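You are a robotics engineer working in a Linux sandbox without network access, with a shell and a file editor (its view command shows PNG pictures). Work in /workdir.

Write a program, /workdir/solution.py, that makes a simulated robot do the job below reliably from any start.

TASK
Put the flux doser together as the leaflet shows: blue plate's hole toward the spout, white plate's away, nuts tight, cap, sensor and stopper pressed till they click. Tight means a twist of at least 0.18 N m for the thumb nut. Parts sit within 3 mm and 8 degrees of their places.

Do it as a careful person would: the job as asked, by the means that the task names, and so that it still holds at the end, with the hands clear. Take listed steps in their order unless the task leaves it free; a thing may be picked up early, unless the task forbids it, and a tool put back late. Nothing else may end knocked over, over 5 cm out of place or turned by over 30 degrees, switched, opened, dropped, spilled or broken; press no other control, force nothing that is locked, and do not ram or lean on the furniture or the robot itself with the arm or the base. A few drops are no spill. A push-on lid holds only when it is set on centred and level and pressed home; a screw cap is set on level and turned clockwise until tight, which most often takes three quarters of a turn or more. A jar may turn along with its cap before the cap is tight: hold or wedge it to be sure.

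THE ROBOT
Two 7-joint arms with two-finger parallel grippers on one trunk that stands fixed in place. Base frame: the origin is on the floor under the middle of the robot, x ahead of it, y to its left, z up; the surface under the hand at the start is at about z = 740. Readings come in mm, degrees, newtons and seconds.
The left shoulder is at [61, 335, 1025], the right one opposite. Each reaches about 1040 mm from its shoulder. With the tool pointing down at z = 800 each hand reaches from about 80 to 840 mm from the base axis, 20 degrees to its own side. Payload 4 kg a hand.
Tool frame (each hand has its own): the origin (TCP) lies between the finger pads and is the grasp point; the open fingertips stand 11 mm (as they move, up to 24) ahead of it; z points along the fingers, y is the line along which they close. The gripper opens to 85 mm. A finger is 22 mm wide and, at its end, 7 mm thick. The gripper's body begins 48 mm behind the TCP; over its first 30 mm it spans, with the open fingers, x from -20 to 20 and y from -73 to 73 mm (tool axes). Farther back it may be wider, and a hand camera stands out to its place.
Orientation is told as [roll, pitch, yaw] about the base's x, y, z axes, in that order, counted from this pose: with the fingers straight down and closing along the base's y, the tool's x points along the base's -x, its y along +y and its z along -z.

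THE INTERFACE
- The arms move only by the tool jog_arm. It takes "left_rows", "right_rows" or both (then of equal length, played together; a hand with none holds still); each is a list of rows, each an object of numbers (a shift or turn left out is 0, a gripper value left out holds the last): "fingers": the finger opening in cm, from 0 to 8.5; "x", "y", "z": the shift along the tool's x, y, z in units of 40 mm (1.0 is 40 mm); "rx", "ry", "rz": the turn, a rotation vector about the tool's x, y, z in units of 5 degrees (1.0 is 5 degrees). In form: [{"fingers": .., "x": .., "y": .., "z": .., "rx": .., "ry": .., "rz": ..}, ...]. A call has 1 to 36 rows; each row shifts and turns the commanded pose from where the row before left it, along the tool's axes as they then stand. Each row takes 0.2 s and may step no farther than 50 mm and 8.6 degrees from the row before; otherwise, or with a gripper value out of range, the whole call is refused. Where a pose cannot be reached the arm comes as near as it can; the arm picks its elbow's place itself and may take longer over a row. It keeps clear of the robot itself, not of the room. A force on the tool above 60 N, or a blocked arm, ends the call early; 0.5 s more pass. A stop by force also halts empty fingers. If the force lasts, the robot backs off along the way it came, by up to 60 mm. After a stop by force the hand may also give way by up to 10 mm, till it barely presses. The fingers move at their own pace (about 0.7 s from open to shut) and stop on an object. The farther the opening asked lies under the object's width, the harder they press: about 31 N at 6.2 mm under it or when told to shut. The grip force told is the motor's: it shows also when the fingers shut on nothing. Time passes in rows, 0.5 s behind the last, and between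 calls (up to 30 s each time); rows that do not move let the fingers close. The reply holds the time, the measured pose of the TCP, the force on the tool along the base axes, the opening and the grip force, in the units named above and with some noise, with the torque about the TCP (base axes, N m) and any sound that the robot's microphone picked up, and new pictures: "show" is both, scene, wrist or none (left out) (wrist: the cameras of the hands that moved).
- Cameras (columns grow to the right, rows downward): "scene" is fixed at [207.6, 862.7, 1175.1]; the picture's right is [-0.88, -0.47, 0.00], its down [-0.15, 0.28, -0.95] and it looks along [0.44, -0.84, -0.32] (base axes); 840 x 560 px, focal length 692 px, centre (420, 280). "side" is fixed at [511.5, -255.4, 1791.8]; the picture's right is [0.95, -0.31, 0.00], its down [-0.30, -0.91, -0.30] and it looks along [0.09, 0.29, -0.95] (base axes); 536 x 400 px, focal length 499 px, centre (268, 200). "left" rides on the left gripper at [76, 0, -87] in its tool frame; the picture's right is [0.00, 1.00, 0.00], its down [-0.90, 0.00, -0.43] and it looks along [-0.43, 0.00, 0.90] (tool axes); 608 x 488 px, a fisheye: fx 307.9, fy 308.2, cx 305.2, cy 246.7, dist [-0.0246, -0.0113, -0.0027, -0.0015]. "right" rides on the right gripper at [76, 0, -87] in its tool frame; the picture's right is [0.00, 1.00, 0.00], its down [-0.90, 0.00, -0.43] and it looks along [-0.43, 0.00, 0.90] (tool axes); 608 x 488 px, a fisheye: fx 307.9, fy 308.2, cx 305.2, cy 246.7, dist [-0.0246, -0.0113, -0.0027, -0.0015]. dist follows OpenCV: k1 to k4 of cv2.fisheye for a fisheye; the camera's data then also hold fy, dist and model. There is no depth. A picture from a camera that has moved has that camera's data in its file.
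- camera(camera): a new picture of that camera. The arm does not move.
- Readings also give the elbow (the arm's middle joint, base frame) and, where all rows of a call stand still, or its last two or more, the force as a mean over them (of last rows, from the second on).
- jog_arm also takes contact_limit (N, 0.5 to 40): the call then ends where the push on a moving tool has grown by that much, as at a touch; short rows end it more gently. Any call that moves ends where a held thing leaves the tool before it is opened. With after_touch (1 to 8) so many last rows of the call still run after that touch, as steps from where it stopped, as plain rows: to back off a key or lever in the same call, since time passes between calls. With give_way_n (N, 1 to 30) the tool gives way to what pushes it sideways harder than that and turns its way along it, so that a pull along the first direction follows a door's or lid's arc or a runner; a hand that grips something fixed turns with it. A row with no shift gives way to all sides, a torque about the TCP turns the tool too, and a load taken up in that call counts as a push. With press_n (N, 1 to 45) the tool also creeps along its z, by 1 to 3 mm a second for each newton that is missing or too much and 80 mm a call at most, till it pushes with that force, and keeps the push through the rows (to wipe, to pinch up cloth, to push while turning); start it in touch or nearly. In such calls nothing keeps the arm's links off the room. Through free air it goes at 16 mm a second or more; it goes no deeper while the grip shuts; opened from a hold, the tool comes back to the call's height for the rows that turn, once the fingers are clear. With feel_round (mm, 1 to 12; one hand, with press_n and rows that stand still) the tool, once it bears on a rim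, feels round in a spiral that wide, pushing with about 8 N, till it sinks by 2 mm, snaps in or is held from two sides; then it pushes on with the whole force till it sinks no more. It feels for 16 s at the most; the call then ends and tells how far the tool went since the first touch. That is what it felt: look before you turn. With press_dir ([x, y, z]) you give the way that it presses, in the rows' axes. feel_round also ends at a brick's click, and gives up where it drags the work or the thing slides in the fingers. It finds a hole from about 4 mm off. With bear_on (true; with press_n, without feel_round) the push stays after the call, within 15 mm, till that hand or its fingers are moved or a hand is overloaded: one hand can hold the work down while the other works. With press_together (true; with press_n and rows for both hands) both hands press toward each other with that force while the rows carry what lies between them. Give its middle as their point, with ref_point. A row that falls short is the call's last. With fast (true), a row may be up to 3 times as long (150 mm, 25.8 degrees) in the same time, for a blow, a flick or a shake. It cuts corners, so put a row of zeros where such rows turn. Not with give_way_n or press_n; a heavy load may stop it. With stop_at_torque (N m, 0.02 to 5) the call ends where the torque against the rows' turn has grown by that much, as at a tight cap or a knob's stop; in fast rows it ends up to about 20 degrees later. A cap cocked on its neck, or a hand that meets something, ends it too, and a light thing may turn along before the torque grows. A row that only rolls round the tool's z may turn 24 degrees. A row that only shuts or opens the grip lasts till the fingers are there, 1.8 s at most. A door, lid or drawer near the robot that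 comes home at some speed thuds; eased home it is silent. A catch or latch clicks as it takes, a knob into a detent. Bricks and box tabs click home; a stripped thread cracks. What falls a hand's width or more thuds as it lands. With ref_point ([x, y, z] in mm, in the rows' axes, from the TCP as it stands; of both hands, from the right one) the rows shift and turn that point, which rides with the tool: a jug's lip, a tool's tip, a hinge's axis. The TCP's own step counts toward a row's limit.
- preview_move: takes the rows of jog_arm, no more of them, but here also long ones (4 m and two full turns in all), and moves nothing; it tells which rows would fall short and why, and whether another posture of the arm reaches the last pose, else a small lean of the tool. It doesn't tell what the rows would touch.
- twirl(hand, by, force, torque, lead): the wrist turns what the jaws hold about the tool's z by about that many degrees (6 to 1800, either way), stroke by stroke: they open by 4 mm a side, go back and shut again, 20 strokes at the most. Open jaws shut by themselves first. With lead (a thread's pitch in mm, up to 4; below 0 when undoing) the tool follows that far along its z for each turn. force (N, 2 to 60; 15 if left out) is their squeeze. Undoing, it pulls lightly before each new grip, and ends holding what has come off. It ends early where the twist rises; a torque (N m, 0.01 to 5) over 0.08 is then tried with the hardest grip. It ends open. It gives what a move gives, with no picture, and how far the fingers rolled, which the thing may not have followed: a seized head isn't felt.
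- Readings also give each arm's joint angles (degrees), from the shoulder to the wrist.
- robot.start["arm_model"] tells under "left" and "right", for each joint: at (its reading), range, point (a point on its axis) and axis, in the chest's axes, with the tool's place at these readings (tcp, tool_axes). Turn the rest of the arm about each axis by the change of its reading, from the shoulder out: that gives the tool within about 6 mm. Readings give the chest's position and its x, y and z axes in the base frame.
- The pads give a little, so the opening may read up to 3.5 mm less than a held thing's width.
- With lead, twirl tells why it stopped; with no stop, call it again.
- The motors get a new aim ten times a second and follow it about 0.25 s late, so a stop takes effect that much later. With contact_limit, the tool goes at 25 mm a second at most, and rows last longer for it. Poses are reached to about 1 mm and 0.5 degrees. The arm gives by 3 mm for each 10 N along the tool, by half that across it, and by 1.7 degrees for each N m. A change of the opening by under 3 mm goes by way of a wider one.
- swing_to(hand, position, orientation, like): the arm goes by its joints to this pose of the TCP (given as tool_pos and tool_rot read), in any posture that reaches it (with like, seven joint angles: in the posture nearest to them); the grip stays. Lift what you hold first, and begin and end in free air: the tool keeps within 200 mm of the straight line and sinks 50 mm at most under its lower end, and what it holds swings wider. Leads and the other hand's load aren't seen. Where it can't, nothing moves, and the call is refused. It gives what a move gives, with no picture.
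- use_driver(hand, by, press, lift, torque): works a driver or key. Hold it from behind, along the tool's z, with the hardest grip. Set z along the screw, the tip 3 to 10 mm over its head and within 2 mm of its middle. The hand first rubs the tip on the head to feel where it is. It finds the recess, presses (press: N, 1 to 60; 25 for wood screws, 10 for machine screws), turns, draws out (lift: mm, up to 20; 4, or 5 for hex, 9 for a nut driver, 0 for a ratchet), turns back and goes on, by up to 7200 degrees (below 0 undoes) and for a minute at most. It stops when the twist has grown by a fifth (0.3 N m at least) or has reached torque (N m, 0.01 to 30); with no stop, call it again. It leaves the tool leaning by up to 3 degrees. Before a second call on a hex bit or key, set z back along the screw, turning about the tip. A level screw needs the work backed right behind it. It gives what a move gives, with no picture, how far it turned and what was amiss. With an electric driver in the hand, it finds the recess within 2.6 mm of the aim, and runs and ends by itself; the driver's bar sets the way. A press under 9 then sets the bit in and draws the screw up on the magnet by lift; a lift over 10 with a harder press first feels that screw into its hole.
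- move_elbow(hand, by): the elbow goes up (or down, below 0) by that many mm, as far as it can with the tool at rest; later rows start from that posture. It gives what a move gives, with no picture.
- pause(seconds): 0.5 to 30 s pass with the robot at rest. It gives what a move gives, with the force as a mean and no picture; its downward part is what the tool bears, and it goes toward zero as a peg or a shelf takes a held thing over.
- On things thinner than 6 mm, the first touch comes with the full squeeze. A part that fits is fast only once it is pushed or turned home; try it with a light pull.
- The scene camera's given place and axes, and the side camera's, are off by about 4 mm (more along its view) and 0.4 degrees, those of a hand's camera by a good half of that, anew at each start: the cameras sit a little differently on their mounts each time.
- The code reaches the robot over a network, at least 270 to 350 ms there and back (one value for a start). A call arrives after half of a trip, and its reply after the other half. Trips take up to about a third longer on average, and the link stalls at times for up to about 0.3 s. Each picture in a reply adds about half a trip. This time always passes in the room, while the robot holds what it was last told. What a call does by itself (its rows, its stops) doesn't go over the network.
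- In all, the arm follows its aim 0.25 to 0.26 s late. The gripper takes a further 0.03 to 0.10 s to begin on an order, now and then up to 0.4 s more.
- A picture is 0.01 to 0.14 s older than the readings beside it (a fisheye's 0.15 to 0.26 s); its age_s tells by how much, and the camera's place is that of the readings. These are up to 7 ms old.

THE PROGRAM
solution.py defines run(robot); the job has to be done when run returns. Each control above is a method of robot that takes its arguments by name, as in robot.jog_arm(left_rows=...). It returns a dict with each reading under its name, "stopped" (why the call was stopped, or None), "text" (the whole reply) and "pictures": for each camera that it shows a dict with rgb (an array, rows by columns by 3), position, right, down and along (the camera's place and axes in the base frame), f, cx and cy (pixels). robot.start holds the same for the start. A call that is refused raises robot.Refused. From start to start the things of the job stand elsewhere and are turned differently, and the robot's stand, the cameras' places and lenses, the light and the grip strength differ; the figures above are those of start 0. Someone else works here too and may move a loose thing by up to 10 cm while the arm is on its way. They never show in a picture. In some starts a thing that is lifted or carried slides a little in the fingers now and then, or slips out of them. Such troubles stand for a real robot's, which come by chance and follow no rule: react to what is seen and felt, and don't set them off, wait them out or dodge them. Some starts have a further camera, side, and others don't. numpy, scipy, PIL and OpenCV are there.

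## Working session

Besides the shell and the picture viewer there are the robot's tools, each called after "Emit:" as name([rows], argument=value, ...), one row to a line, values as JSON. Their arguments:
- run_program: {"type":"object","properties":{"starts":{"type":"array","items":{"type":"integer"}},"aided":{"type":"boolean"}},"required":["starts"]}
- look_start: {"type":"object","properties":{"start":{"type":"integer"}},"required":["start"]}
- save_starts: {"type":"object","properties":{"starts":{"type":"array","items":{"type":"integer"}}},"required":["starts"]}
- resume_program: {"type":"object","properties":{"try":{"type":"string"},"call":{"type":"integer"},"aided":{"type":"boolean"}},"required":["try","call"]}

Start 0 reads:
time: 0.0
left_tool_pos: [441.3, 129.4, 1114.2]
left_tool_rot: [0.0, 0.0, 0.0]
left_contact_force: [0.0, -0.5, -0.6]
left_wrist_torque: [0.02, -0.03, 0.0]
left_width: 85.2
left_grip_force: 0.0
left_joint angles: [7.9, 18.5, -29.1, 74.1, 8.9, 89.6, 144.2]
left_elbow: [191.7, 316.9, 1421.5]
right_tool_pos: [490.6, -234.1, 1063.6]
right_tool_rot: [0.0, 0.0, 0.0]
right_contact_force: [-0.2, -0.4, -1.0]
right_wrist_torque: [0.0, -0.04, 0.01]
right_width: 85.3
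right_grip_force: 0.1
right_joint angles: [-25.2, 29.8, -62.9, 79.9, 26.3, 85.9, 143.7]
right_elbow: [240.6, -423.6, 1392.2]
chest position: [-0.1, 0.1, 1024.8]
chest axes: [[1.0, 0.0004, 0.0], [-0.0004, 1.0, 0.0], [0.0, 0.0, 1.0]]
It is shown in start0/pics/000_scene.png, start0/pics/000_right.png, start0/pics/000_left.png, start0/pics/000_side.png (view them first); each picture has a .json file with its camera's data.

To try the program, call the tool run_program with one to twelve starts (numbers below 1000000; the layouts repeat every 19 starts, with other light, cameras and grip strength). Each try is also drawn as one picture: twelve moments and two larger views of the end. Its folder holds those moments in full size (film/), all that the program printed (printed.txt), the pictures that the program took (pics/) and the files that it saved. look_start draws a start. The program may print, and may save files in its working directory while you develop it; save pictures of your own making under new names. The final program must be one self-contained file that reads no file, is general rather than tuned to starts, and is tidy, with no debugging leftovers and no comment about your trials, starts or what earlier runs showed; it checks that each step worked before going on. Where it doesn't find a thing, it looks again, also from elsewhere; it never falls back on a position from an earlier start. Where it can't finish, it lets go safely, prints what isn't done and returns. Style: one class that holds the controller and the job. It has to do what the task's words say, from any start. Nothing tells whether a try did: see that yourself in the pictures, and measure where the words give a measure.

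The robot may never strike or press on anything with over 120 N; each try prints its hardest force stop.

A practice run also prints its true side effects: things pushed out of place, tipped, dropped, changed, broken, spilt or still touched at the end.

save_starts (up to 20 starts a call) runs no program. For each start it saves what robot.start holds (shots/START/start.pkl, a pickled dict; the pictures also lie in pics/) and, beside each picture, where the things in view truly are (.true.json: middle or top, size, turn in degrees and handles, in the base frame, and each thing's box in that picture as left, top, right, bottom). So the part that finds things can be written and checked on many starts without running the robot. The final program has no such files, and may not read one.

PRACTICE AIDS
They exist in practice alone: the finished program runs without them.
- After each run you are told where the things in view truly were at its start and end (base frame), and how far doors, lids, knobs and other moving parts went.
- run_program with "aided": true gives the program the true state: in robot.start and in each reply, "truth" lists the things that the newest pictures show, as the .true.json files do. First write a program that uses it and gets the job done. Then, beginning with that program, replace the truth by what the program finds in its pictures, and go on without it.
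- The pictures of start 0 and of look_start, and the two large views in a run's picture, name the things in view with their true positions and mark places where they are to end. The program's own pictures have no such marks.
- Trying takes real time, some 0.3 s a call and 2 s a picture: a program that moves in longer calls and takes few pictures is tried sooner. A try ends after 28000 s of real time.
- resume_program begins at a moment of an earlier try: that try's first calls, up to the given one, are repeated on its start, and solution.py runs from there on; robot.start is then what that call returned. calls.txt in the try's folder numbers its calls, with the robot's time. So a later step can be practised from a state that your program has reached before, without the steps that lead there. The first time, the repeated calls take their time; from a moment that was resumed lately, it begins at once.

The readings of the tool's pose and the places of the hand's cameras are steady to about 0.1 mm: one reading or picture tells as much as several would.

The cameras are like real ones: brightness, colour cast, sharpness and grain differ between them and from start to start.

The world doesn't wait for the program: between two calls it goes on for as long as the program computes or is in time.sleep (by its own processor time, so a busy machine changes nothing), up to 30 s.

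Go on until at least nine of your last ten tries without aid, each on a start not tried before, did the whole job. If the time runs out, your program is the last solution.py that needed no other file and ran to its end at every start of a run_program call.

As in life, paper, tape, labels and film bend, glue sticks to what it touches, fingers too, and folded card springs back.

```bash
cd /workdir; ls -laR . | head -50; cat start0/pics/*.json; nproc; free -g; python3 -V; pip list 2>/dev/null
```

```text
.:
total 16
drwxr-xr-x  4 agent agent 4096 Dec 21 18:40 .
drwxr-xr-x 22 root  root  4096 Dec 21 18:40 ..
drwxr-xr-x  2 agent agent 4096 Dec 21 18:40 pics
drwxr-xr-x  3 agent agent 4096 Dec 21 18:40 start0

./pics:
total 8
drwxr-xr-x 2 agent agent 4096 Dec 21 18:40 .
drwxr-xr-x 4 agent agent 4096 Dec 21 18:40 ..

./start0:
total 12
drwxr-xr-x 3 agent agent 4096 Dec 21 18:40 .
drwxr-xr-x 4 agent agent 4096 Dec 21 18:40 ..
drwxr-xr-x 2 agent agent 4096 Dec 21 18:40 pics

./start0/pics:
total 1596
drwxr-xr-x 2 agent agent   4096 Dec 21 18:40 .
drwxr-xr-x 3 agent agent   4096 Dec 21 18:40 ..
-rw-r--r-- 1 agent agent    272 Jan  1  1970 000_left.json
-rw-r--r-- 1 agent agent 374534 Jan  1  1970 000_left.png
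-rw-r--r-- 1 agent agent    273 Jan  1  1970 000_right.json
-rw-r--r-- 1 agent agent 367691 Jan  1  1970 000_right.png
-rw-r--r-- 1 agent agent    196 Jan  1  1970 000_scene.json
-rw-r--r-- 1 agent agent 556579 Jan  1  1970 000_scene.png
-rw-r--r-- 1 agent agent    197 Jan  1  1970 000_side.json
-rw-r--r-- 1 agent agent 304438 Jan  1  1970 000_side.png
{"position": [365.3, 128.9, 1201.5], "right": [-0.0011, 1.0, 0.0016], "down": [0.9021, 0.0003, 0.4316], "along": [0.4316, 0.0018, -0.9021], "f": 307.9, "cx": 305.2, "cy": 246.7, "fy": 308.2, "dist": [-0.0246, -0.0113, -0.0027, -0.0015], "model": "fisheye", "age_s": 0.246}{"position": [414.5, -234.8, 1150.4], "right": [-0.001, 1.0, 0.0021], "down": [0.9018, -0.0001, 0.4322], "along": [0.4322, 0.0023, -0.9018], "f": 307.9, "cx": 305.2, "cy": 246.7, "fy": 308.2, "dist": [-0.0246, -0.0113, -0.0027, -0.0015], "model": "fisheye", "age_s": 0.216}{"position": [207.6, 862.7, 1175.1], "right": [-0.883, -0.4694, 0.0], "down": [-0.1512, 0.2844, -0.9467], "along": [0.4444, -0.8359, -0.3221], "f": 691.6, "cx": 420.0, "cy": 280.0, "age_s": 0.026}{"position": [511.5, -255.4, 1791.8], "right": [0.9505, -0.3108, 0.0], "down": [-0.2965, -0.9066, -0.3002], "along": [0.0933, 0.2853, -0.9539], "f": 498.9, "cx": 268.0, "cy": 200.0, "age_s": 0.021}2
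               total        used        free      shared  buff/cache   available
Mem:               3           0           3           0           0           3
Swap:              0           0           0
Python 3.13.15
```

View /workdir/start0/pics/000_scene.png

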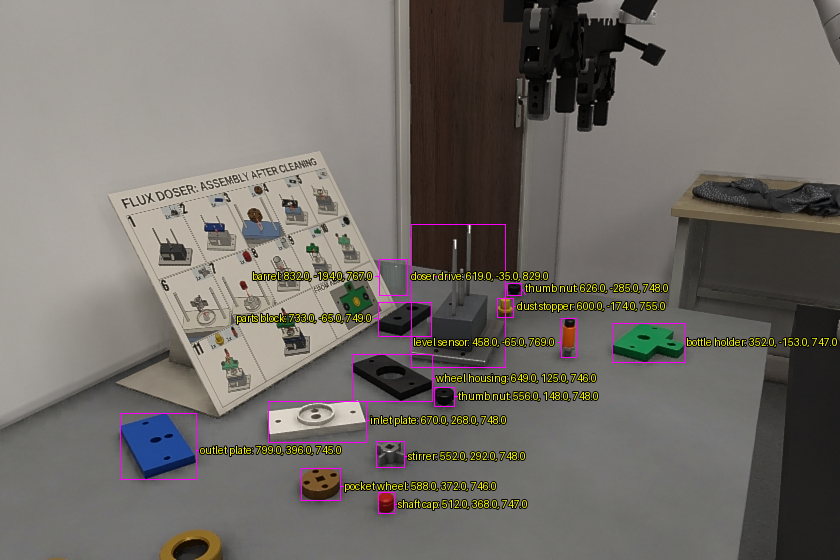

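View /workdir/start0/pics/000_right.png

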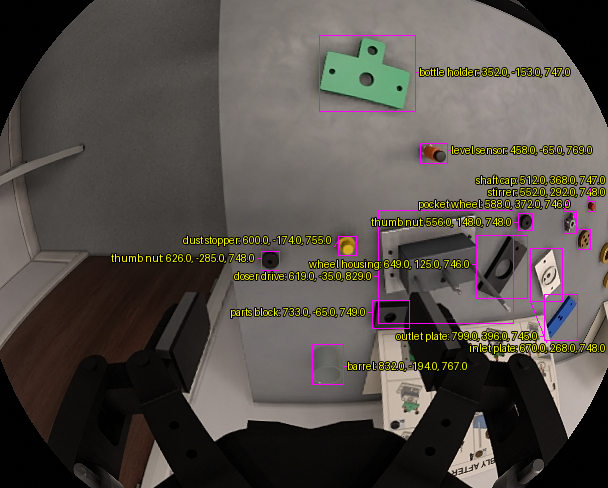

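View /workdir/start0/pics/000_left.png

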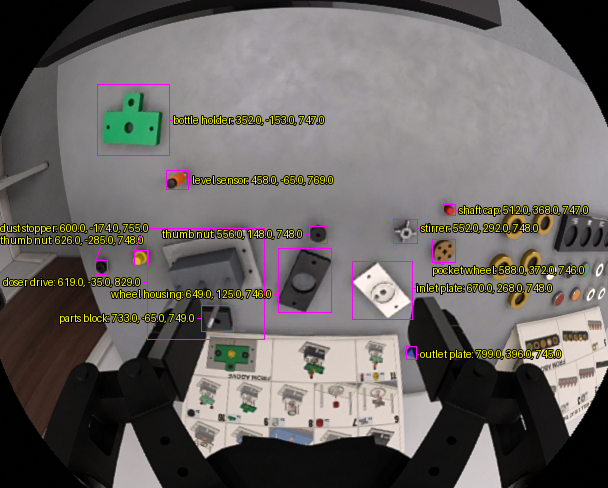

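View /workdir/start0/pics/000_side.png

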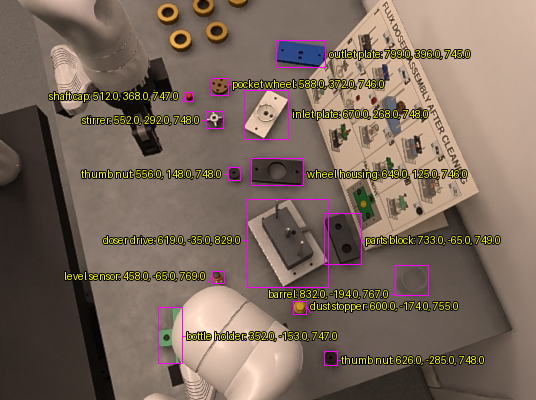

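Emit:
save_starts(starts=[0,1,2,3,4,5,6,7,8,9,10,11,12,13,14,15,16,17,18])

```text
shots/0: start.pkl, pics/000_scene.true.json, pics/000_right.true.json, pics/000_left.true.json, pics/000_side.true.json
shots/1: start.pkl, pics/000_scene.true.json, pics/000_right.true.json, pics/000_left.true.json, pics/000_side.true.json
shots/2: start.pkl, pics/000_scene.true.json, pics/000_right.true.json, pics/000_left.true.json, pics/000_side.true.json
shots/3: start.pkl, pics/000_scene.true.json, pics/000_right.true.json, pics/000_left.true.json, pics/000_side.true.json
shots/4: start.pkl, pics/000_scene.true.json, pics/000_right.true.json, pics/000_left.true.json, pics/000_side.true.json
shots/5: start.pkl, pics/000_scene.true.json, pics/000_right.true.json, pics/000_left.true.json, pics/000_side.true.json
shots/6: start.pkl, pics/000_scene.true.json, pics/000_right.true.json, pics/000_left.true.json, pics/000_side.true.json
shots/7: start.pkl, pics/000_scene.true.json, pics/000_right.true.json, pics/000_left.true.json, pics/000_side.true.json
shots/8: start.pkl, pics/000_scene.true.json, pics/000_right.true.json, pics/000_left.true.json, pics/000_side.true.json
shots/9: start.pkl, pics/000_scene.true.json, pics/000_right.true.json, pics/000_left.true.json, pics/000_side.true.json
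shots/10: start.pkl, pics/000_scene.true.json, pics/000_right.true.json, pics/000_left.true.json, pics/000_side.true.json
shots/11: start.pkl, pics/000_scene.true.json, pics/000_right.true.json, pics/000_left.true.json, pics/000_side.true.json
shots/12: start.pkl, pics/000_scene.true.json, pics/000_right.true.json, pics/000_left.true.json, pics/000_side.true.json
shots/13: start.pkl, pics/000_scene.true.json, pics/000_right.true.json, pics/000_left.true.json, pics/000_side.true.json
shots/14: start.pkl, pics/000_scene.true.json, pics/000_right.true.json, pics/000_left.true.json, pics/000_side.true.json
shots/15: start.pkl, pics/000_scene.true.json, pics/000_right.true.json, pics/000_left.true.json, pics/000_side.true.json
shots/16: start.pkl, pics/000_scene.true.json, pics/000_right.true.json, pics/000_left.true.json, pics/000_side.true.json
shots/17: start.pkl, pics/000_scene.true.json, pics/000_right.true.json, pics/000_left.true.json, pics/000_side.true.json
shots/18: start.pkl, pics/000_scene.true.json, pics/000_right.true.json, pics/000_left.true.json, pics/000_side.true.json
```

```bash
cd /workdir; cat > tools.py <<'E'
import pickle,json,glob,numpy as np,cv2
from PIL import Image
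def load(n):
    return pickle.load(open(f'/workdir/shots/{n}/start.pkl','rb'))
def truth(n):
    out={}
    for f in glob.glob(f'/workdir/shots/{n}/pics/*.true.json'):
        for t in json.load(open(f))['things']:
            out[(t['name'],tuple(t['centre']))]=t
    return list(out.values())
E
python3 -c "
from tools import *
for n in range(19):
    s=load(n)
    print('==',n,list(s['pictures']),s['left_tool_pos'],s['right_tool_pos'],s['left_tool_rot'],s['right_tool_rot'],s['chest position'], s['pictures']['scene']['position'])
    for t in sorted(truth(n),key=lambda t:t['name']):
        print('   ',t['name'],t['centre'],t['size'],t['yaw'],t['tilt'],t['foot_top_z'],{k:v for k,v in t.items() if k not in ('name','centre','size','yaw','tilt','foot_top_z','box')})
" > all.txt; wc all.txt; head -100 all.txt
```

```text
  287  3904 25266 all.txt
== 0 ['scene', 'right', 'left', 'side'] [441.3, 129.4, 1114.2] [490.6, -234.1, 1063.6] [0.0, 0.0, 0.0] [0.0, 0.0, 0.0] [-0.1, 0.1, 1024.8] [ 207.6  862.7 1175.1]
    barrel [832.0, -194.0, 767.0] [52.0, 52.0, 55.0] -150.0 0 [740.0, 795.0] {}
    bottle holder [352.0, -153.0, 747.0] [112.0, 85.0, 14.0] 80.0 0 [740.0, 754.0] {}
    doser drive [619.0, -35.0, 829.0] [160.0, 110.0, 177.0] 101.0 0 [740.0, 917.0] {}
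    dust stopper [600.0, -174.0, 755.0] [26.0, 26.0, 30.0] 46.0 0 [740.0, 770.0] {}
    inlet plate [670.0, 268.0, 748.0] [112.0, 54.0, 16.0] -138.0 0 [740.0, 756.0] {}
    level sensor [458.0, -65.0, 769.0] [18.0, 21.0, 58.0] 21.0 0 [740.0, 798.0] {}
    outlet plate [799.0, 396.0, 745.0] [112.0, 54.0, 10.0] -27.0 0 [740.0, 750.0] {}
    parts block [733.0, -65.0, 749.0] [100.0, 44.0, 18.0] -90.0 0 [740.0, 758.0] {}
    pocket wheel [588.0, 372.0, 746.0] [40.0, 40.0, 12.0] -35.0 0 [740.0, 752.0] {}
    shaft cap [512.0, 368.0, 747.0] [16.0, 16.0, 15.0] 17.0 0 [740.0, 755.0] {}
    stirrer [552.0, 292.0, 748.0] [38.0, 38.0, 16.0] 84.0 0 [740.0, 756.0] {}
    thumb nut [556.0, 148.0, 748.0] [26.0, 26.0, 16.0] -83.0 0 [740.0, 756.0] {}
    thumb nut [626.0, -285.0, 748.0] [26.0, 26.0, 16.0] -135.0 0 [740.0, 756.0] {}
    wheel housing [649.0, 125.0, 746.0] [112.0, 54.0, 12.0] 158.0 0 [740.0, 752.0] {}
== 1 ['scene', 'right', 'left', 'side'] [445.7, 113.4, 1125.9] [421.1, -344.0, 1113.1] [0.0, 0.0, 0.1] [0.0, -0.1, 0.0] [-0.1, 0.1, 1024.6] [ 218.8  790.8 1095.9]
    barrel [429.0, -436.0, 767.0] [52.0, 52.0, 55.0] -17.0 0 [740.0, 795.0] {}
    bottle holder [695.0, -415.0, 747.0] [112.0, 85.0, 14.0] -143.0 0 [740.0, 754.0] {}
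    doser drive [491.0, -133.0, 829.0] [160.0, 110.0, 177.0] 59.0 0 [740.0, 917.0] {}
    dust stopper [592.0, 7.0, 755.0] [26.0, 26.0, 30.0] -88.0 0 [740.0, 770.0] {}
    inlet plate [701.0, 110.0, 748.0] [112.0, 54.0, 16.0] -94.0 0 [740.0, 756.0] {}
    level sensor [349.0, -329.0, 769.0] [18.0, 21.0, 58.0] 59.0 0 [740.0, 798.0] {}
    mask [533.0, 320.0, 748.0] [52.0, 52.0, 17.0] -90.0 0 [740.0, 757.0] {}
    outlet plate [404.0, 67.0, 745.0] [112.0, 54.0, 10.0] 73.0 0 [740.0, 750.0] {}
    pocket wheel [490.0, 108.0, 746.0] [40.0, 40.0, 12.0] 119.0 0 [740.0, 752.0] {}
    shaft cap [676.0, 214.0, 747.0] [16.0, 16.0, 15.0] -99.0 0 [740.0, 755.0] {}
    stirrer [541.0, 41.0, 748.0] [38.0, 38.0, 16.0] -85.0 0 [740.0, 756.0] {}
    thumb nut [633.0, -208.0, 748.0] [26.0, 26.0, 16.0] 72.0 0 [740.0, 756.0] {}
    thumb nut [347.0, -253.0, 748.0] [26.0, 26.0, 16.0] 59.0 0 [740.0, 756.0] {}
    wheel housing [831.0, 229.0, 746.0] [112.0, 54.0, 12.0] -60.0 0 [740.0, 752.0] {}
== 2 ['scene', 'right', 'left', 'side'] [435.4, 147.2, 1064.2] [417.6, -193.1, 1070.1] [0.0, 0.0, 0.0] [0.1, -0.1, 0.0] [-0.1, -0.1, 1024.7] [ 358.8  861.9 1240.5]
    barrel [496.0, -74.0, 767.0] [52.0, 52.0, 55.0] 98.0 0 [740.0, 795.0] {}
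    bottle holder [589.0, -229.0, 747.0] [112.0, 85.0, 14.0] -103.0 0 [740.0, 754.0] {}
    doser drive [570.0, 103.0, 829.0] [160.0, 110.0, 177.0] -89.0 0 [740.0, 917.0] {}
    dust stopper [681.0, 143.0, 755.0] [26.0, 26.0, 30.0] -41.0 0 [740.0, 770.0] {}
    inlet plate [382.0, 165.0, 748.0] [112.0, 54.0, 16.0] -165.0 0 [740.0, 756.0] {}
    level sensor [393.0, -118.0, 769.0] [18.0, 21.0, 58.0] 152.0 0 [740.0, 798.0] {}
    outlet plate [425.0, 58.0, 745.0] [112.0, 54.0, 10.0] -9.0 0 [740.0, 750.0] {}
    pocket wheel [651.0, 349.0, 746.0] [40.0, 40.0, 12.0] -18.0 0 [740.0, 752.0] {}
    shaft cap [405.0, 277.0, 747.0] [16.0, 16.0, 15.0] -43.0 0 [740.0, 755.0] {}
    stirrer [519.0, 283.0, 748.0] [38.0, 38.0, 16.0] 112.0 0 [740.0, 756.0] {}
    thumb nut [396.0, -223.0, 748.0] [26.0, 26.0, 16.0] -87.0 0 [740.0, 756.0] {}
    thumb nut [436.0, -150.0, 748.0] [26.0, 26.0, 16.0] -8.0 0 [740.0, 756.0] {}
    wheel housing [613.0, -64.0, 746.0] [112.0, 54.0, 12.0] 21.0 0 [740.0, 752.0] {}
== 3 ['scene', 'right', 'left', 'side'] [439.6, 135.0, 1055.2] [419.9, -187.6, 1145.5] [0.0, 0.0, 0.0] [0.0, 0.0, 0.0] [0.2, 0.0, 1024.7] [ -50.1 -800.5 1172.4]
    barrel [448.0, -7.0, 767.0] [52.0, 52.0, 55.0] 105.0 0 [740.0, 795.0] {}
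    bottle holder [714.0, -355.0, 747.0] [112.0, 85.0, 14.0] -109.0 0 [740.0, 754.0] {}
    doser drive [613.0, 17.0, 829.0] [160.0, 110.0, 177.0] -19.0 0 [740.0, 917.0] {}
    dust stopper [580.0, -101.0, 755.0] [26.0, 26.0, 30.0] 132.0 0 [740.0, 770.0] {}
    inlet plate [835.0, 305.0, 748.0] [112.0, 54.0, 16.0] 69.0 0 [740.0, 756.0] {}
    level sensor [531.0, -335.0, 769.0] [18.0, 21.0, 58.0] 169.0 0 [740.0, 798.0] {}
    mask [533.0, 420.0, 748.0] [52.0, 52.0, 17.0] -90.0 0 [740.0, 757.0] {}
    outlet plate [386.0, 114.0, 745.0] [112.0, 54.0, 10.0] -168.0 0 [740.0, 750.0] {}
    pocket wheel [704.0, 370.0, 746.0] [40.0, 40.0, 12.0] 129.0 0 [740.0, 752.0] {}
    shaft cap [750.0, -24.0, 747.0] [16.0, 16.0, 15.0] 59.0 0 [740.0, 755.0] {}
    stirrer [606.0, 211.0, 748.0] [38.0, 38.0, 16.0] 35.0 0 [740.0, 756.0] {}
    thumb nut [357.0, -177.0, 748.0] [26.0, 26.0, 16.0] 159.0 0 [740.0, 756.0] {}
    thumb nut [578.0, -155.0, 748.0] [26.0, 26.0, 16.0] -140.0 0 [740.0, 756.0] {}
    wheel housing [693.0, 185.0, 746.0] [112.0, 54.0, 12.0] -107.0 0 [740.0, 752.0] {}
== 4 ['scene', 'right', 'left', 'side'] [429.1, 164.9, 1133.5] [470.9, -271.3, 1074.2] [0.0, 0.0, 0.0] [0.0, 0.0, 0.0] [0.0, -0.1, 1024.7] [-103.2 -792.  1185.5]
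    barrel [409.0, -311.0, 767.0] [52.0, 52.0, 55.0] -160.0 0 [740.0, 795.0] {}
    bottle holder [653.0, -396.0, 747.0] [112.0, 85.0, 14.0] -158.0 0 [740.0, 754.0] {}
    doser drive [438.0, 36.0, 829.0] [160.0, 110.0, 177.0] -11.0 0 [740.0, 917.0] {}
    dust stopper [538.0, -225.0, 755.0] [26.0, 26.0, 30.0] -136.0 0 [740.0, 770.0] {}
    inlet plate [679.0, 67.0, 748.0] [112.0, 54.0, 16.0] 101.0 0 [740.0, 756.0] {}
    level sensor [741.0, -137.0, 769.0] [18.0, 21.0, 58.0] -108.0 0 [740.0, 798.0] {}
    mask [533.0, 320.0, 748.0] [52.0, 52.0, 17.0] -90.0 0 [740.0, 757.0] {}
    outlet plate [524.0, -98.0, 745.0] [112.0, 54.0, 10.0] -15.0 0 [740.0, 750.0] {}
    parts block [733.0, -265.0, 749.0] [100.0, 44.0, 18.0] -90.0 0 [740.0, 758.0] {}
    pocket wheel [709.0, -74.0, 746.0] [40.0, 40.0, 12.0] -179.0 0 [740.0, 752.0] {}
    shaft cap [456.0, 188.0, 747.0] [16.0, 16.0, 15.0] 133.0 0 [740.0, 755.0] {}
    stirrer [621.0, -80.0, 748.0] [38.0, 38.0, 16.0] 5.0 0 [740.0, 756.0] {}
    thumb nut [685.0, -142.0, 748.0] [26.0, 26.0, 16.0] 88.0 0 [740.0, 756.0] {}
    thumb nut [598.0, -234.0, 748.0] [26.0, 26.0, 16.0] -134.0 0 [740.0, 756.0] {}
    wheel housing [645.0, 218.0, 746.0] [112.0, 54.0, 12.0] -2.0 0 [740.0, 752.0] {}
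== 5 ['scene', 'right', 'left', 'side'] [436.9, 143.4, 1110.8] [505.7, -198.2, 1051.5] [0.0, 0.0, 0.0] [0.0, 0.0, 0.0] [-0.1, 0.2, 1024.9] [ 220.9  898.6 1088.8]
    barrel [604.0, -261.0, 767.0] [52.0, 52.0, 55.0] -123.0 0 [740.0, 795.0] {}
    bottle holder [734.0, -251.0, 747.0] [112.0, 85.0, 14.0] -29.0 0 [740.0, 754.0] {}
    doser drive [552.0, 27.0, 829.0] [160.0, 110.0, 177.0] -159.0 0 [740.0, 917.0] {}
    dust stopper [739.0, 18.0, 755.0] [26.0, 26.0, 30.0] -18.0 0 [740.0, 770.0] {}
    inlet plate [813.0, 328.0, 748.0] [112.0, 54.0, 16.0] 175.0 0 [740.0, 756.0] {}
    level sensor [707.0, -28.0, 769.0] [18.0, 21.0, 58.0] 37.0 0 [740.0, 798.0] {}
    outlet plate [375.0, 158.0, 745.0] [112.0, 54.0, 10.0] -62.0 0 [740.0, 750.0] {}
    parts block [783.0, -115.0, 749.0] [100.0, 44.0, 18.0] -90.0 0 [740.0, 758.0] {}
    pocket wheel [629.0, 367.0, 746.0] [40.0, 40.0, 12.0] -97.0 0 [740.0, 752.0] {}
    shaft cap [747.0, 218.0, 747.0] [16.0, 16.0, 15.0] 47.0 0 [740.0, 755.0] {}
    stirrer [411.0, 282.0, 748.0] [38.0, 38.0, 16.0] 34.0 0 [740.0, 756.0] {}
    thumb nut [455.0, -113.0, 748.0] [26.0, 26.0, 16.0] 2.0 0 [740.0, 756.0] {}
    thumb nut [535.0, -305.0, 748.0] [26.0, 26.0, 16.0] -76.0 0 [740.0, 756.0] {}
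    wheel housing [649.0, 267.0, 746.0] [112.0, 54.0, 12.0] -48.0 0 [740.0, 752.0] {}
== 6 ['scene', 'right', 'left', 'side'] [428.3, 167.5, 1063.1] [409.6, -208.6, 1129.3] [0.0, 0.0, 0.1] [0.1, -0.1, 0.0] [0.0, -0.1, 1024.9] [ -53.9 1051.5 1355.7]
    barrel [479.0, -108.0, 767.0] [52.0, 52.0, 55.0] 63.0 0 [740.0, 795.0] {}
    bottle holder [765.0, -386.0, 747.0] [112.0, 85.0, 14.0] 124.0 0 [740.0, 754.0] {}
    doser drive [603.0, -67.0, 829.0] [160.0, 110.0, 177.0] -90.0 0 [740.0, 917.0] {}
    dust stopper [723.0, -248.0, 755.0] [26.0, 26.0, 30.0] -63.0 0 [740.0, 770.0] {}
    inlet plate [467.0, 278.0, 748.0] [112.0, 54.0, 16.0] 82.0 0 [740.0, 756.0] {}
    level sensor [699.0, -134.0, 769.0] [18.0, 21.0, 58.0] 119.0 0 [740.0, 798.0] {}
    mask [583.0, 370.0, 748.0] [52.0, 52.0, 17.0] -90.0 0 [740.0, 757.0] {}
    mask [673.0, 365.0, 748.0] [52.0, 52.0, 17.0] -90.0 0 [740.0, 757.0] {}
    mask [573.0, 455.0, 748.0] [52.0, 52.0, 17.0] -90.0 0 [740.0, 757.0] {}
```

```bash
cd /workdir; python3 -c "
from tools import *
import collections
d=collections.defaultdict(list)
for n in range(19):
    s=load(n)
    T=truth(n)
    dr=[t for t in T if t['name']=='doser drive'][0]
    print(n,list(s['pictures']),s['pictures']['scene']['position'],dr['centre'],dr['yaw'],len(T),sorted(set(t['name'] for t in T)-{'barrel','bottle holder','doser drive','dust stopper','inlet plate','level sensor','outlet plate','pocket wheel','shaft cap','stirrer','thumb nut','wheel housing'}))
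    for t in T: d[t['name']].append(t['centre']+t['size']+[t['tilt']])
for k,v in d.items():
    v=np.array(v); print(k,len(v),v.min(0),v.max(0))
"
python3 - <<'E'
from PIL import Image
import glob
ims=[Image.open(f'/workdir/shots/{n}/pics/000_scene.png').resize((630,420)) for n in range(19)]
for k in range(2):
    W=Image.new('RGB',(630*3,420*3))
    for i,im in enumerate(ims[1+k*9:10+k*9]): W.paste(im,((i%3)*630,(i//3)*420))
    W.save(f'/workdir/pics/scenes{k}.png')
E
```

```text
0 ['scene', 'right', 'left', 'side'] [ 207.6  862.7 1175.1] [619.0, -35.0, 829.0] 101.0 14 ['parts block']
1 ['scene', 'right', 'left', 'side'] [ 218.8  790.8 1095.9] [491.0, -133.0, 829.0] 59.0 14 ['mask']
2 ['scene', 'right', 'left', 'side'] [ 358.8  861.9 1240.5] [570.0, 103.0, 829.0] -89.0 13 []
3 ['scene', 'right', 'left', 'side'] [ -50.1 -800.5 1172.4] [613.0, 17.0, 829.0] -19.0 14 ['mask']
4 ['scene', 'right', 'left', 'side'] [-103.2 -792.  1185.5] [438.0, 36.0, 829.0] -11.0 15 ['mask', 'parts block']
5 ['scene', 'right', 'left', 'side'] [ 220.9  898.6 1088.8] [552.0, 27.0, 829.0] -159.0 14 ['parts block']
6 ['scene', 'right', 'left', 'side'] [ -53.9 1051.5 1355.7] [603.0, -67.0, 829.0] -90.0 16 ['mask']
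7 ['scene', 'right', 'left', 'side'] [ 303.2  833.  1290.2] [548.0, 30.0, 829.0] 22.0 13 []
8 ['scene', 'right', 'left', 'side'] [ 285.9  873.6 1155.9] [536.0, 64.0, 829.0] 125.0 16 ['mask']
9 ['scene', 'right', 'left', 'side'] [ 114.3 1137.4 1304.4] [645.0, -96.0, 829.0] -148.0 15 ['mask']
10 ['scene', 'right', 'left', 'side'] [ 111.1 -879.6 1204.9] [577.0, -102.0, 829.0] -87.0 16 ['mask']
11 ['scene', 'right', 'left', 'side'] [ 199.6  701.1 1299.9] [476.0, -199.0, 829.0] -170.0 13 []
12 ['scene', 'right', 'left', 'side'] [ 114.2  727.2 1245.1] [542.0, 69.0, 829.0] -177.0 14 ['mask']
13 ['scene', 'right', 'left', 'side'] [  -86.8 -1205.3  1178.1] [635.0, -42.0, 829.0] -87.0 13 []
14 ['scene', 'right', 'left', 'side'] [ 224.8  989.8 1117.9] [665.0, 86.0, 829.0] -82.0 13 []
15 ['scene', 'right', 'left', 'side'] [ 365.9  978.3 1145. ] [564.0, 94.0, 829.0] 92.0 15 ['mask']
16 ['scene', 'right', 'left', 'side'] [  12.4 1061.2 1386.6] [537.0, 137.0, 829.0] 88.0 14 ['parts block']
17 ['scene', 'right', 'left', 'side'] [ 316.6  850.7 1327.3] [563.0, -28.0, 829.0] -110.0 13 []
18 ['scene', 'right', 'left', 'side'] [ 382.9  908.3 1262.1] [563.0, 95.0, 829.0] -90.0 13 []
doser drive 19 [ 438. -199.  829.  160.  110.  177.    0.] [665. 137. 829. 160. 110. 177.   0.]
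outlet plate 19 [375. -98. 745. 112.  54.  10.   0.] [799. 396. 745. 112.  54.  10.   0.]
pocket wheel 19 [387. -74. 746.  40.  40.  12.   0.] [840. 422. 746.  40.  40.  12.   0.]
wheel housing 19 [335. -64. 746. 112.  54.  12.   0.] [831. 403. 746. 112.  54.  12.   0.]
inlet plate 19 [382. -15. 748. 112.  54.  16.   0.] [875. 407. 748. 112.  54.  16.   0.]
stirrer 19 [386. -87. 748.  38.  38.  16.   0.] [913. 376. 748.  38.  38.  16.   0.]
barrel 19 [ 344. -436.  767.   52.   52.   55.    0.] [832. 115. 767.  52.  52.  55.   0.]
bottle holder 19 [ 352. -415.  747.  112.   85.   14.    0.] [765.  90. 747. 112.  85.  14.   0.]
shaft cap 19 [ 405. -204.  747.   16.   16.   15.    0.] [890. 463. 747.  16.  16.  15.   0.]
thumb nut 38 [ 347. -390.  748.   26.   26.   16.    0.] [836. 148. 748.  26.  26.  16.   0.]
level sensor 19 [ 349. -339.  769.   18.   21.   58.    0.] [782. 257. 769.  18.  21.  58.   0.]
dust stopper 19 [ 428. -388.  755.   26.   26.   30.    0.] [810. 143. 755.  26.  26.  30.   0.]
parts block 4 [ 733. -265.  749.  100.   44.   18.    0.] [783. -65. 749. 100.  44.  18.   0.]
mask 17 [523. 315. 748.  52.  52.  17.   0.] [673. 555. 748.  52.  52.  17.   0.]
```

View /workdir/pics/scenes0.png

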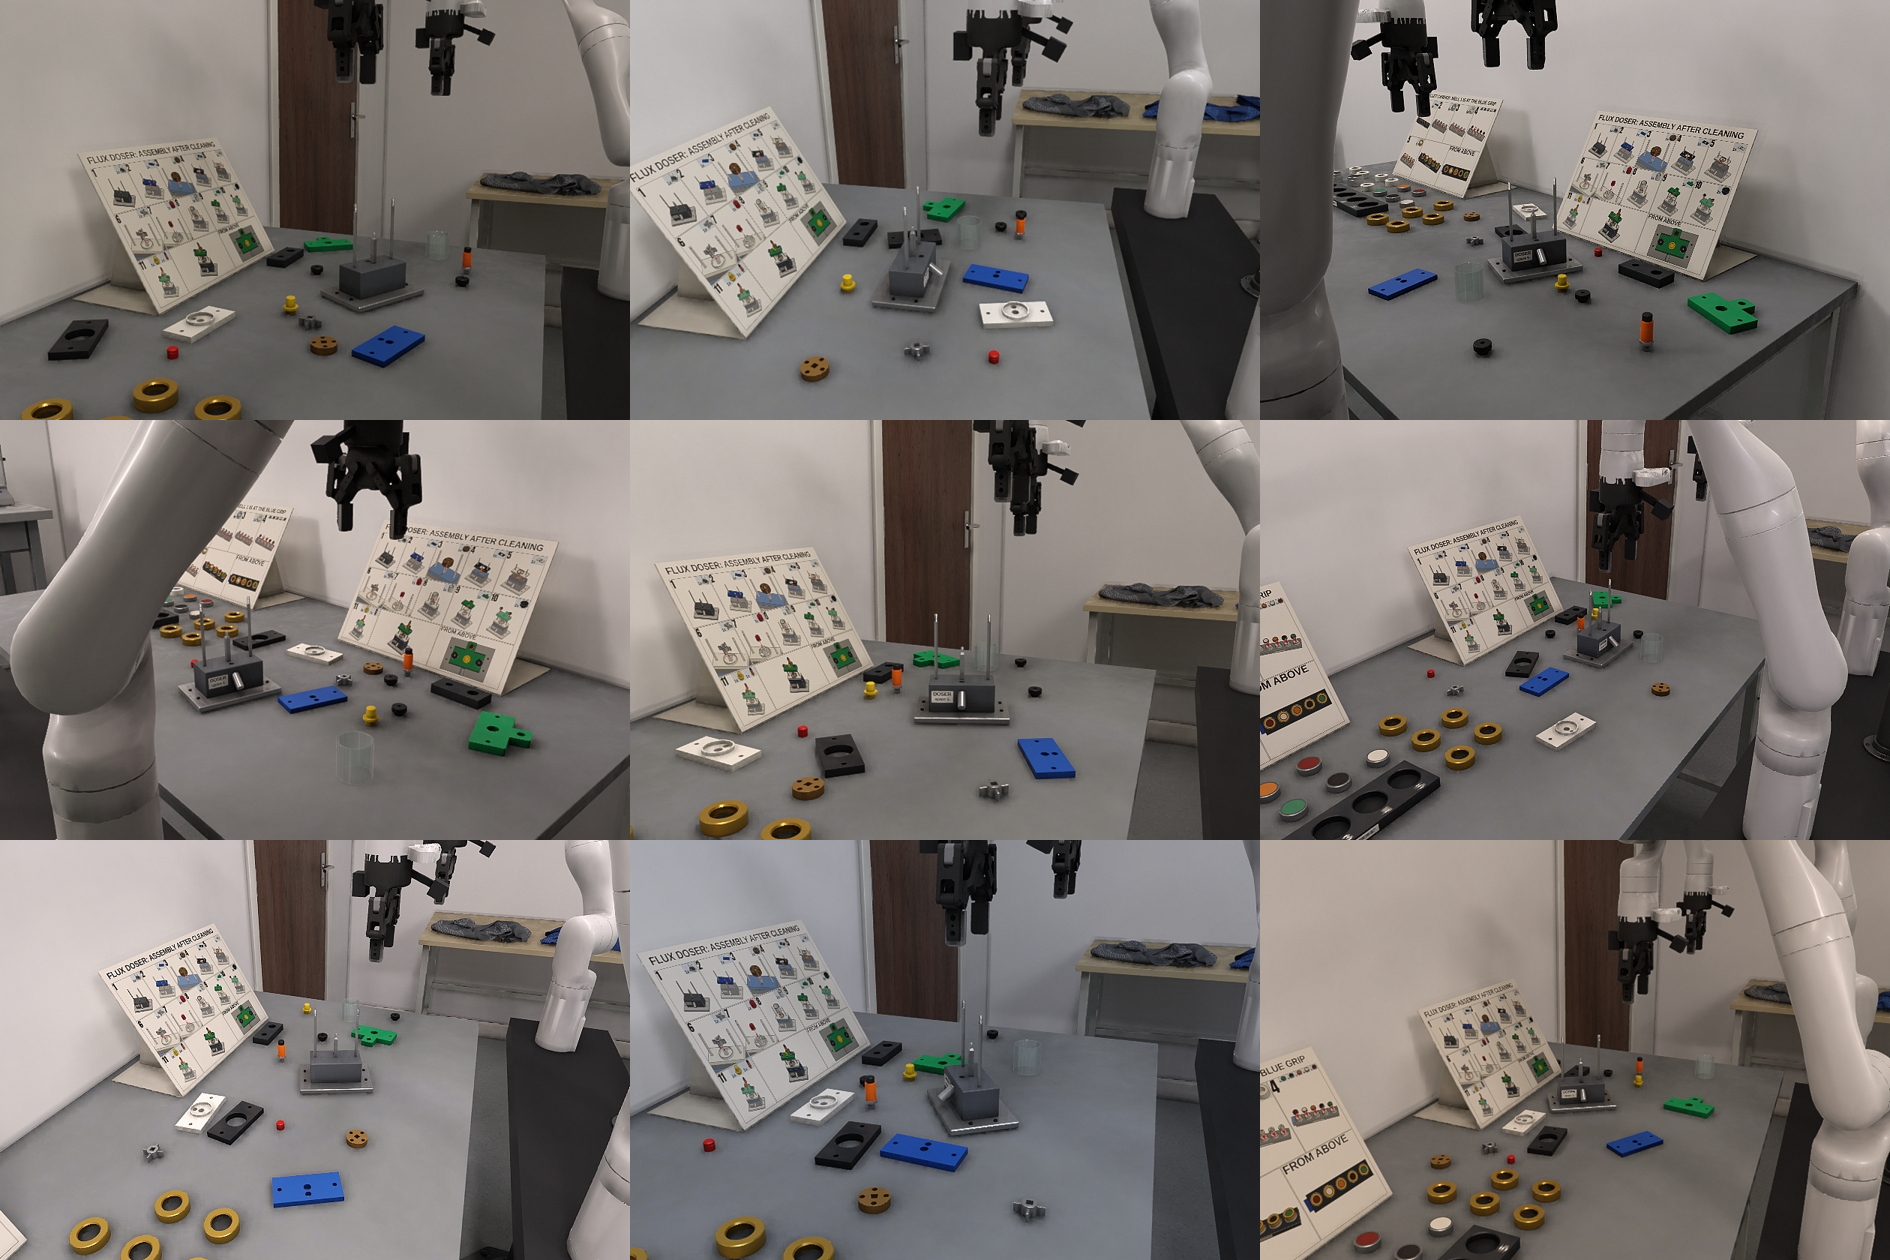

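```bash
cd /workdir; cat > base.py <<'E'
import numpy as np, cv2, pickle, os
from scipy.spatial.transform import Rotation as Rot
R0=np.diag([-1.,1,-1])
def rot_of(rpy): return Rot.from_euler('xyz',rpy,degrees=True).as_matrix()@R0
def rpy_of(R): return Rot.from_matrix(R@R0).as_euler('xyz',degrees=True)
class B:
    def __init__(s,robot):
        s.r=robot; s.last=robot.start; s.n=0
    def pose(s,h):
        return np.array(s.last[h+'_tool_pos'],float),rot_of(s.last[h+'_tool_rot'])
    def rows(s,p,R,p1,R1,step=45,turn=8):
        rv=Rot.from_matrix(R.T@R1).as_rotvec()
        n=max(1,int(np.ceil(max(np.linalg.norm(p1-p)/step,np.degrees(np.linalg.norm(rv))/turn))))
        out=[]
        for i in range(n):
            Ri=R@Rot.from_rotvec(rv*i/n).as_matrix()
            d=Ri.T@(p1-p)/n/40; w=np.degrees(rv)/n/5
            out.append(dict(x=d[0],y=d[1],z=d[2],rx=w[0],ry=w[1],rz=w[2]))
        return [{k:float(v) for k,v in r.items()} for r in out]
    def jog(s,h,rows,**k):
        for i in range(0,len(rows),36):
            s.last=s.r.jog_arm(**{h+'_rows':rows[i:i+36]},**k)
            if s.last['stopped']: print('stopped',s.last['stopped']); break
        return s.last
    def go(s,h,p1,R1=None,step=45,fingers=None,**k):
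        p,R=s.pose(h)
        if R1 is None: R1=R
        rows=s.rows(p,R,np.array(p1,float),R1,step)
        if fingers is not None: rows[0]['fingers']=fingers/10
        s.jog(h,rows,**k)
        p,R=s.pose(h)
        print('go',h,np.round(p1,1),'err',np.round(p-p1,2),np.round(np.degrees(Rot.from_matrix(R@R1.T).as_rotvec()),2),s.last[h+'_joint angles'],s.last['time'])
    def snap(s,c,name=None):
        r=s.r.camera(camera=c)
        pic=r['pictures'][c]
        if name:
            pickle.dump((pic,{k:v for k,v in s.last.items() if k!='pictures'}),open(name+'.pkl','wb'))
        return pic
E
cat > explore.py <<'E'
def run(robot):
    b=B(robot)
    print(os.getcwd(),os.listdir('.'))
    print(robot.start.get('truth'))
    for y in (230,140,50):
        for (x,z) in ((760,900),(810,970)):
            b.go('left',[x,y,z],rot_of([0,-20,0]))
            b.snap('left',f'leaf_{y}_{z}')
    print(b.last['text'])
    print(b.last.keys())
E
cat base.py explore.py > solution.py
python3 - <<'E'
import json,numpy as np
def ray(c,u,v):
    d=np.array(c['along'])+np.array(c['right'])*(u-c['cx'])/c['f']+np.array(c['down'])*(v-c['cy'])/c['f']; return np.array(c['position']),d/np.linalg.norm(d)
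a=json.load(open('/workdir/start0/pics/000_scene.json')); b=json.load(open('/workdir/start0/pics/000_side.json'))
def tri(r1,r2):
    A=sum(np.eye(3)-np.outer(d,d) for o,d in (r1,r2)); B=sum((np.eye(3)-np.outer(d,d))@o for o,d in (r1,r2)); return np.linalg.solve(A,B)
print(tri(ray(a,219,415),ray(b,308,68)))
print(tri(ray(a,320,152),ray(b,478,192)))
o,d=ray(b,367,250); print(o+d*(742-o[2])/d[2])
E
```

```text
[789.56430207 325.50761821 754.47044334]
[ 924.86934015 -115.53257975 1000.73318756]
[ 780.56685154 -113.75393344  742.        ]
```

```bash
cd /workdir; cat > explore.py <<'E'
def run(robot):
    b=B(robot)
    print(os.getcwd(),os.listdir('.'))
    print(robot.start.get('truth'))
    b.go('right',[450,-400,1100])
    b.go('left',[750,240,1050],rot_of([0,-50,0]))
    for (x,z),ys in (((885,1010),(240,150,60,-30)),((825,910),(-30,60,150,240))):
        for y in ys:
            b.go('left',[x,y,z],rot_of([0,-50,0]))
            b.snap('left',f'leaf_{y}_{z}')
    print(b.last['text'])
    print(b.last.keys())
E
cat base.py explore.py > solution.py
```

```text
(no output)
```

Emit:
run_program(starts=[0], aided=true)

```text
start 0: the program ran to its end; ended at 22 s after 18 calls; force stops 0; side effects: none; picture: runs/002_start0/film.png
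truly, at the start (base frame, mm): doser drive middle [619.0, -35.0, 829.0], turned 101.0 degrees; outlet plate middle [799.0, 396.0, 745.0], turned -27.0 degrees; pocket wheel middle [588.0, 372.0, 746.0], turned -35.0 degrees; wheel housing middle [649.0, 125.0, 746.0], turned 158.0 degrees; inlet plate middle [670.0, 268.0, 748.0], turned -138.0 degrees; stirrer middle [552.0, 292.0, 748.0], turned 84.0 degrees; barrel middle [832.0, -194.0, 767.0], turned -150.0 degrees; bottle holder middle [352.0, -153.0, 747.0], turned 80.0 degrees; shaft cap middle [512.0, 368.0, 747.0], turned 17.0 degrees; thumb nut middle [556.0, 148.0, 748.0], turned -83.0 degrees; thumb nut middle [626.0, -285.0, 748.0], turned -135.0 degrees; level sensor middle [458.0, -65.0, 769.0], turned 21.0 degrees; dust stopper middle [600.0, -174.0, 755.0], turned 46.0 degrees; parts block middle [733.0, -65.0, 749.0], turned -90.0 degrees
truly, at the end (base frame, mm): doser drive middle [619.0, -35.0, 829.0], turned 101.0 degrees; outlet plate middle [799.0, 396.0, 745.0], turned -27.0 degrees; pocket wheel middle [588.0, 372.0, 746.0], turned -35.0 degrees; wheel housing middle [649.0, 125.0, 746.0], turned 158.0 degrees; inlet plate middle [670.0, 268.0, 748.0], turned -138.0 degrees; stirrer middle [552.0, 292.0, 748.0], turned 84.0 degrees; barrel middle [832.0, -194.0, 767.0], turned -150.0 degrees; bottle holder middle [352.0, -153.0, 747.0], turned 80.0 degrees; shaft cap middle [512.0, 368.0, 747.0], turned 17.0 degrees; thumb nut middle [556.0, 148.0, 748.0], turned -83.0 degrees; thumb nut middle [626.0, -285.0, 748.0], turned -135.0 degrees; level sensor middle [458.0, -65.0, 769.0], turned 21.0 degrees; dust stopper middle [600.0, -174.0, 755.0], turned 46.0 degrees; flux doser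 leaflet middle [872.0, 104.0, 873.0], turned -91.0 degrees; parts block middle [733.0, -65.0, 749.0], turned -90.0 degrees; mask middle [623.0, 515.0, 748.0], turned -90.0 degrees
': 46.0, 'tilt': 0, 'foot_top_z': [740.0, 770.0]}, {'name': 'parts block', 'centre': [733.0, -65.0, 749.0], 'size': [100.0, 44.0, 18.0], 'yaw': -90.0, 'tilt': 0, 'foot_top_z': [740.0, 758.0]}]
go right [ 450 -400 1100] err [ 0.1 -1.   2.1] [ 0.2 -0.2  0.1] [-57.2, 24.6, -71.7, 81.9, 23.1, 89.6, 167.3] 1.6
go left [ 750  240 1050] err [-0.9 -0.5  0.1] [-0.06  0.1  -0.18] [6.1, 26.6, -7.2, 92.5, 45.8, 16.1, 129.7] 4.1
go left [ 885  240 1010] err [ 0.9  2.4 -2.6] [-0.06  0.2  -0.18] [1.7, 46.8, -13.9, 64.4, 39.9, 23.8, 143.2] 5.7
go left [ 885  150 1010] err [ 0.1 -1.3  2.8] [ 0.06 -0.4   0.28] [13.5, 48.9, -8.6, 58.7, 42.1, 29.2, 134.2] 8.4
go left [ 885   60 1010] err [-0.1 -0.1 -2.3] [0.06 0.4  0.08] [21.7, 54.4, -8.0, 47.4, 42.0, 37.9, 131.9] 10.2
go left [ 885  -30 1010] err [ 3.4 -0.3  1.1] [-0.  -0.3 -0.2] [29.5, 63.9, -8.4, 26.8, 41.1, 49.5, 134.1] 12.9
go left [825 -30 910] err [-4.7 -3.   0. ] [-0.45 -0.1   0.16] [36.7, 57.6, 4.9, 59.3, 50.7, 29.5, 106.3] 15.0
go left [825  60 910] err [0.9 0.9 0.6] [ 0.   0.1 -0.2] [30.9, 52.0, 8.1, 71.8, 54.6, 18.5, 104.8] 16.9
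go left [825 150 910] err [-3.2 -1.6  0.1] [ 0.19 -0.1   0.13] [27.2, 48.2, 14.6, 81.7, 59.0, 7.2, 101.8] 18.6
go left [825 240 910] err [2.2 3.1 3. ] [ 0.19 -0.    0.03] [17.7, 46.0, 14.5, 85.9, 62.8, -0.9, 104.5] 21.4
time: 21.4
left_tool_pos: [827.2, 243.1, 913.0]
left_tool_rot: [0.3, -50.0, -0.2]
left_contact_force: [0.0, 0.1, -0.4]
left_wrist_torque: [0.03, -0.04, 0.01]
left_width: 85.2
left_grip_force: 0.1
left_joint angles: [17.7, 46.0, 14.5, 85.9, 62.8, -0.9, 104.5]
left_elbow: [351.7, 242.4, 1316.9]
right_tool_pos: [450.1, -401.2, 1101.8]
right_tool_rot: [0.0, 0.0, 0.0]
right_contact_force: [1.1, 0.2, -0.1]
right_wrist_torque: [0.01, -0.01, -0.01]
right_width: 85.3
right_grip_force: 0.0
right_joint angles: [-56.9, 24.7, -71.4, 81.8, 23.3, 89.8, 167.1]
right_elbow: [143.9, -477.0, 1410.8]
left joints allow a turn about the tool's z of: [180.0, -360.0]
chest position: [-0.1, 0.1, 1024.8]
chest axes: [[1.0, 0.0, 0.0], [0.0, 1.0, 0.0], [0.0, 0.0, 1.0]]
dict_keys(['stopped', 'text', 'time', 'left_tool_pos', 'left_tool_rot', 'left_contact_force', 'left_wrist_torque', 'left_width', 'left_grip_force', 'left_joint angles', 'left_elbow', 'right_tool_pos', 'right_tool_rot', 'right_contact_force', 'right_wrist_torque', 'right_width', 'right_grip_force', 'right_joint angles', 'right_elbow', "left joints allow a turn about the tool's z of", 'chest position', 'chest axes', 'truth', 'pictures'])
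```

```bash
cd /workdir; ls -R runs/002_start0; head -c 300 runs/002_start0/printed.txt; cat runs/002_start0/calls.txt; python3 - <<'E'
import pickle,cv2,numpy as np,glob
def proj(c,P):
    P=np.asarray(P,float)-c['position']
    x=P@c['right'];y=P@c['down'];z=P@c['along']
    r=np.hypot(x,y);th=np.arctan2(r,z);k=c['dist'];t2=th*th
    td=th*(1+t2*(k[0]+t2*(k[1]+t2*(k[2]+t2*k[3]))))
    s=td/np.maximum(r,1e-9)
    return np.stack([c['cx']+c['f']*x*s,c['cy']+c['fy']*y*s],-1)
o=np.array([852,105,870.]);u=np.array([0,-1,0.]);v=np.array([-0.49,0,-0.87])
for f in glob.glob('runs/002_start0/leaf_*.pkl'):
    c,st=pickle.load(open(f,'rb'))
    y=int(f.split('_')[-2]); z=int(f.split('_')[-1][:-4])
    a,b=np.meshgrid(np.arange(-110,110,0.25),np.arange(-90,90,.25))
    cc=np.array(c['position']); bb=(cc-o)@v
    P=o+(a[...,None]+(105-y))*u+(b[...,None]+bb+20)*v
    m=proj(c,P).astype(np.float32)
    im=cv2.remap(c['rgb'],m[...,0],m[...,1],cv2.INTER_CUBIC)
    cv2.imwrite(f'pics/leaf_{y}_{z}.png',im[...,::-1])
for z in (1010,910):
    ims=[cv2.imread(f'pics/leaf_{y}_{z}.png') for y in (240,150,60,-30)]
    cv2.imwrite(f'pics/leafall_{z}.png',np.vstack([np.hstack(ims[:2]),np.hstack(ims[2:])]))
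E
```

```text
runs/002_start0:
calls.txt
film
film.png
leaf_-30_1010.pkl
leaf_-30_910.pkl
leaf_150_1010.pkl
leaf_150_910.pkl
leaf_240_1010.pkl
leaf_240_910.pkl
leaf_60_1010.pkl
leaf_60_910.pkl
pics
printed.txt
solution.py

runs/002_start0/film:
00_0s.png
01_0s.png
02_6s.png
03_6s.png
04_6s.png
05_13s.png
06_13s.png
07_19s.png
08_19s.png
09_19s.png
10_22s.png
11_22s.png

runs/002_start0/pics:
000_left.json
000_left.png
000_right.json
000_right.png
000_scene.json
000_scene.png
000_side.json
000_side.png
005_left.json
005_left.png
007_left.json
007_left.png
009_left.json
009_left.png
012_left.json
012_left.png
014_left.json
014_left.png
016_left.json
016_left.png
019_left.json
019_left.png
021_left.json
021_left.png
/workdir/runs/002_start0 ['.link', 'solution.py', 'printed.txt', 'pics']
[{'name': 'doser drive', 'centre': [619.0, -35.0, 829.0], 'size': [160.0, 110.0, 177.0], 'yaw': 101.0, 'tilt': 0, 'foot_top_z': [740.0, 917.0]}, {'name': 'outlet plate', 'centre': [799.0, 396.0, 745.0], 'size': [112.0, 54.0, 101 1.6 s jog_arm
2 4.1 s jog_arm
3 5.7 s jog_arm
4 6.0 s camera
5 8.4 s jog_arm
6 8.7 s camera
7 10.2 s jog_arm
8 10.5 s camera
9 12.9 s jog_arm
10 13.2 s camera
11 15.0 s jog_arm
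12 15.3 s camera
13 16.9 s jog_arm
14 17.2 s camera
15 18.6 s jog_arm
16 18.9 s camera
17 21.4 s jog_arm
18 21.7 s camera
```

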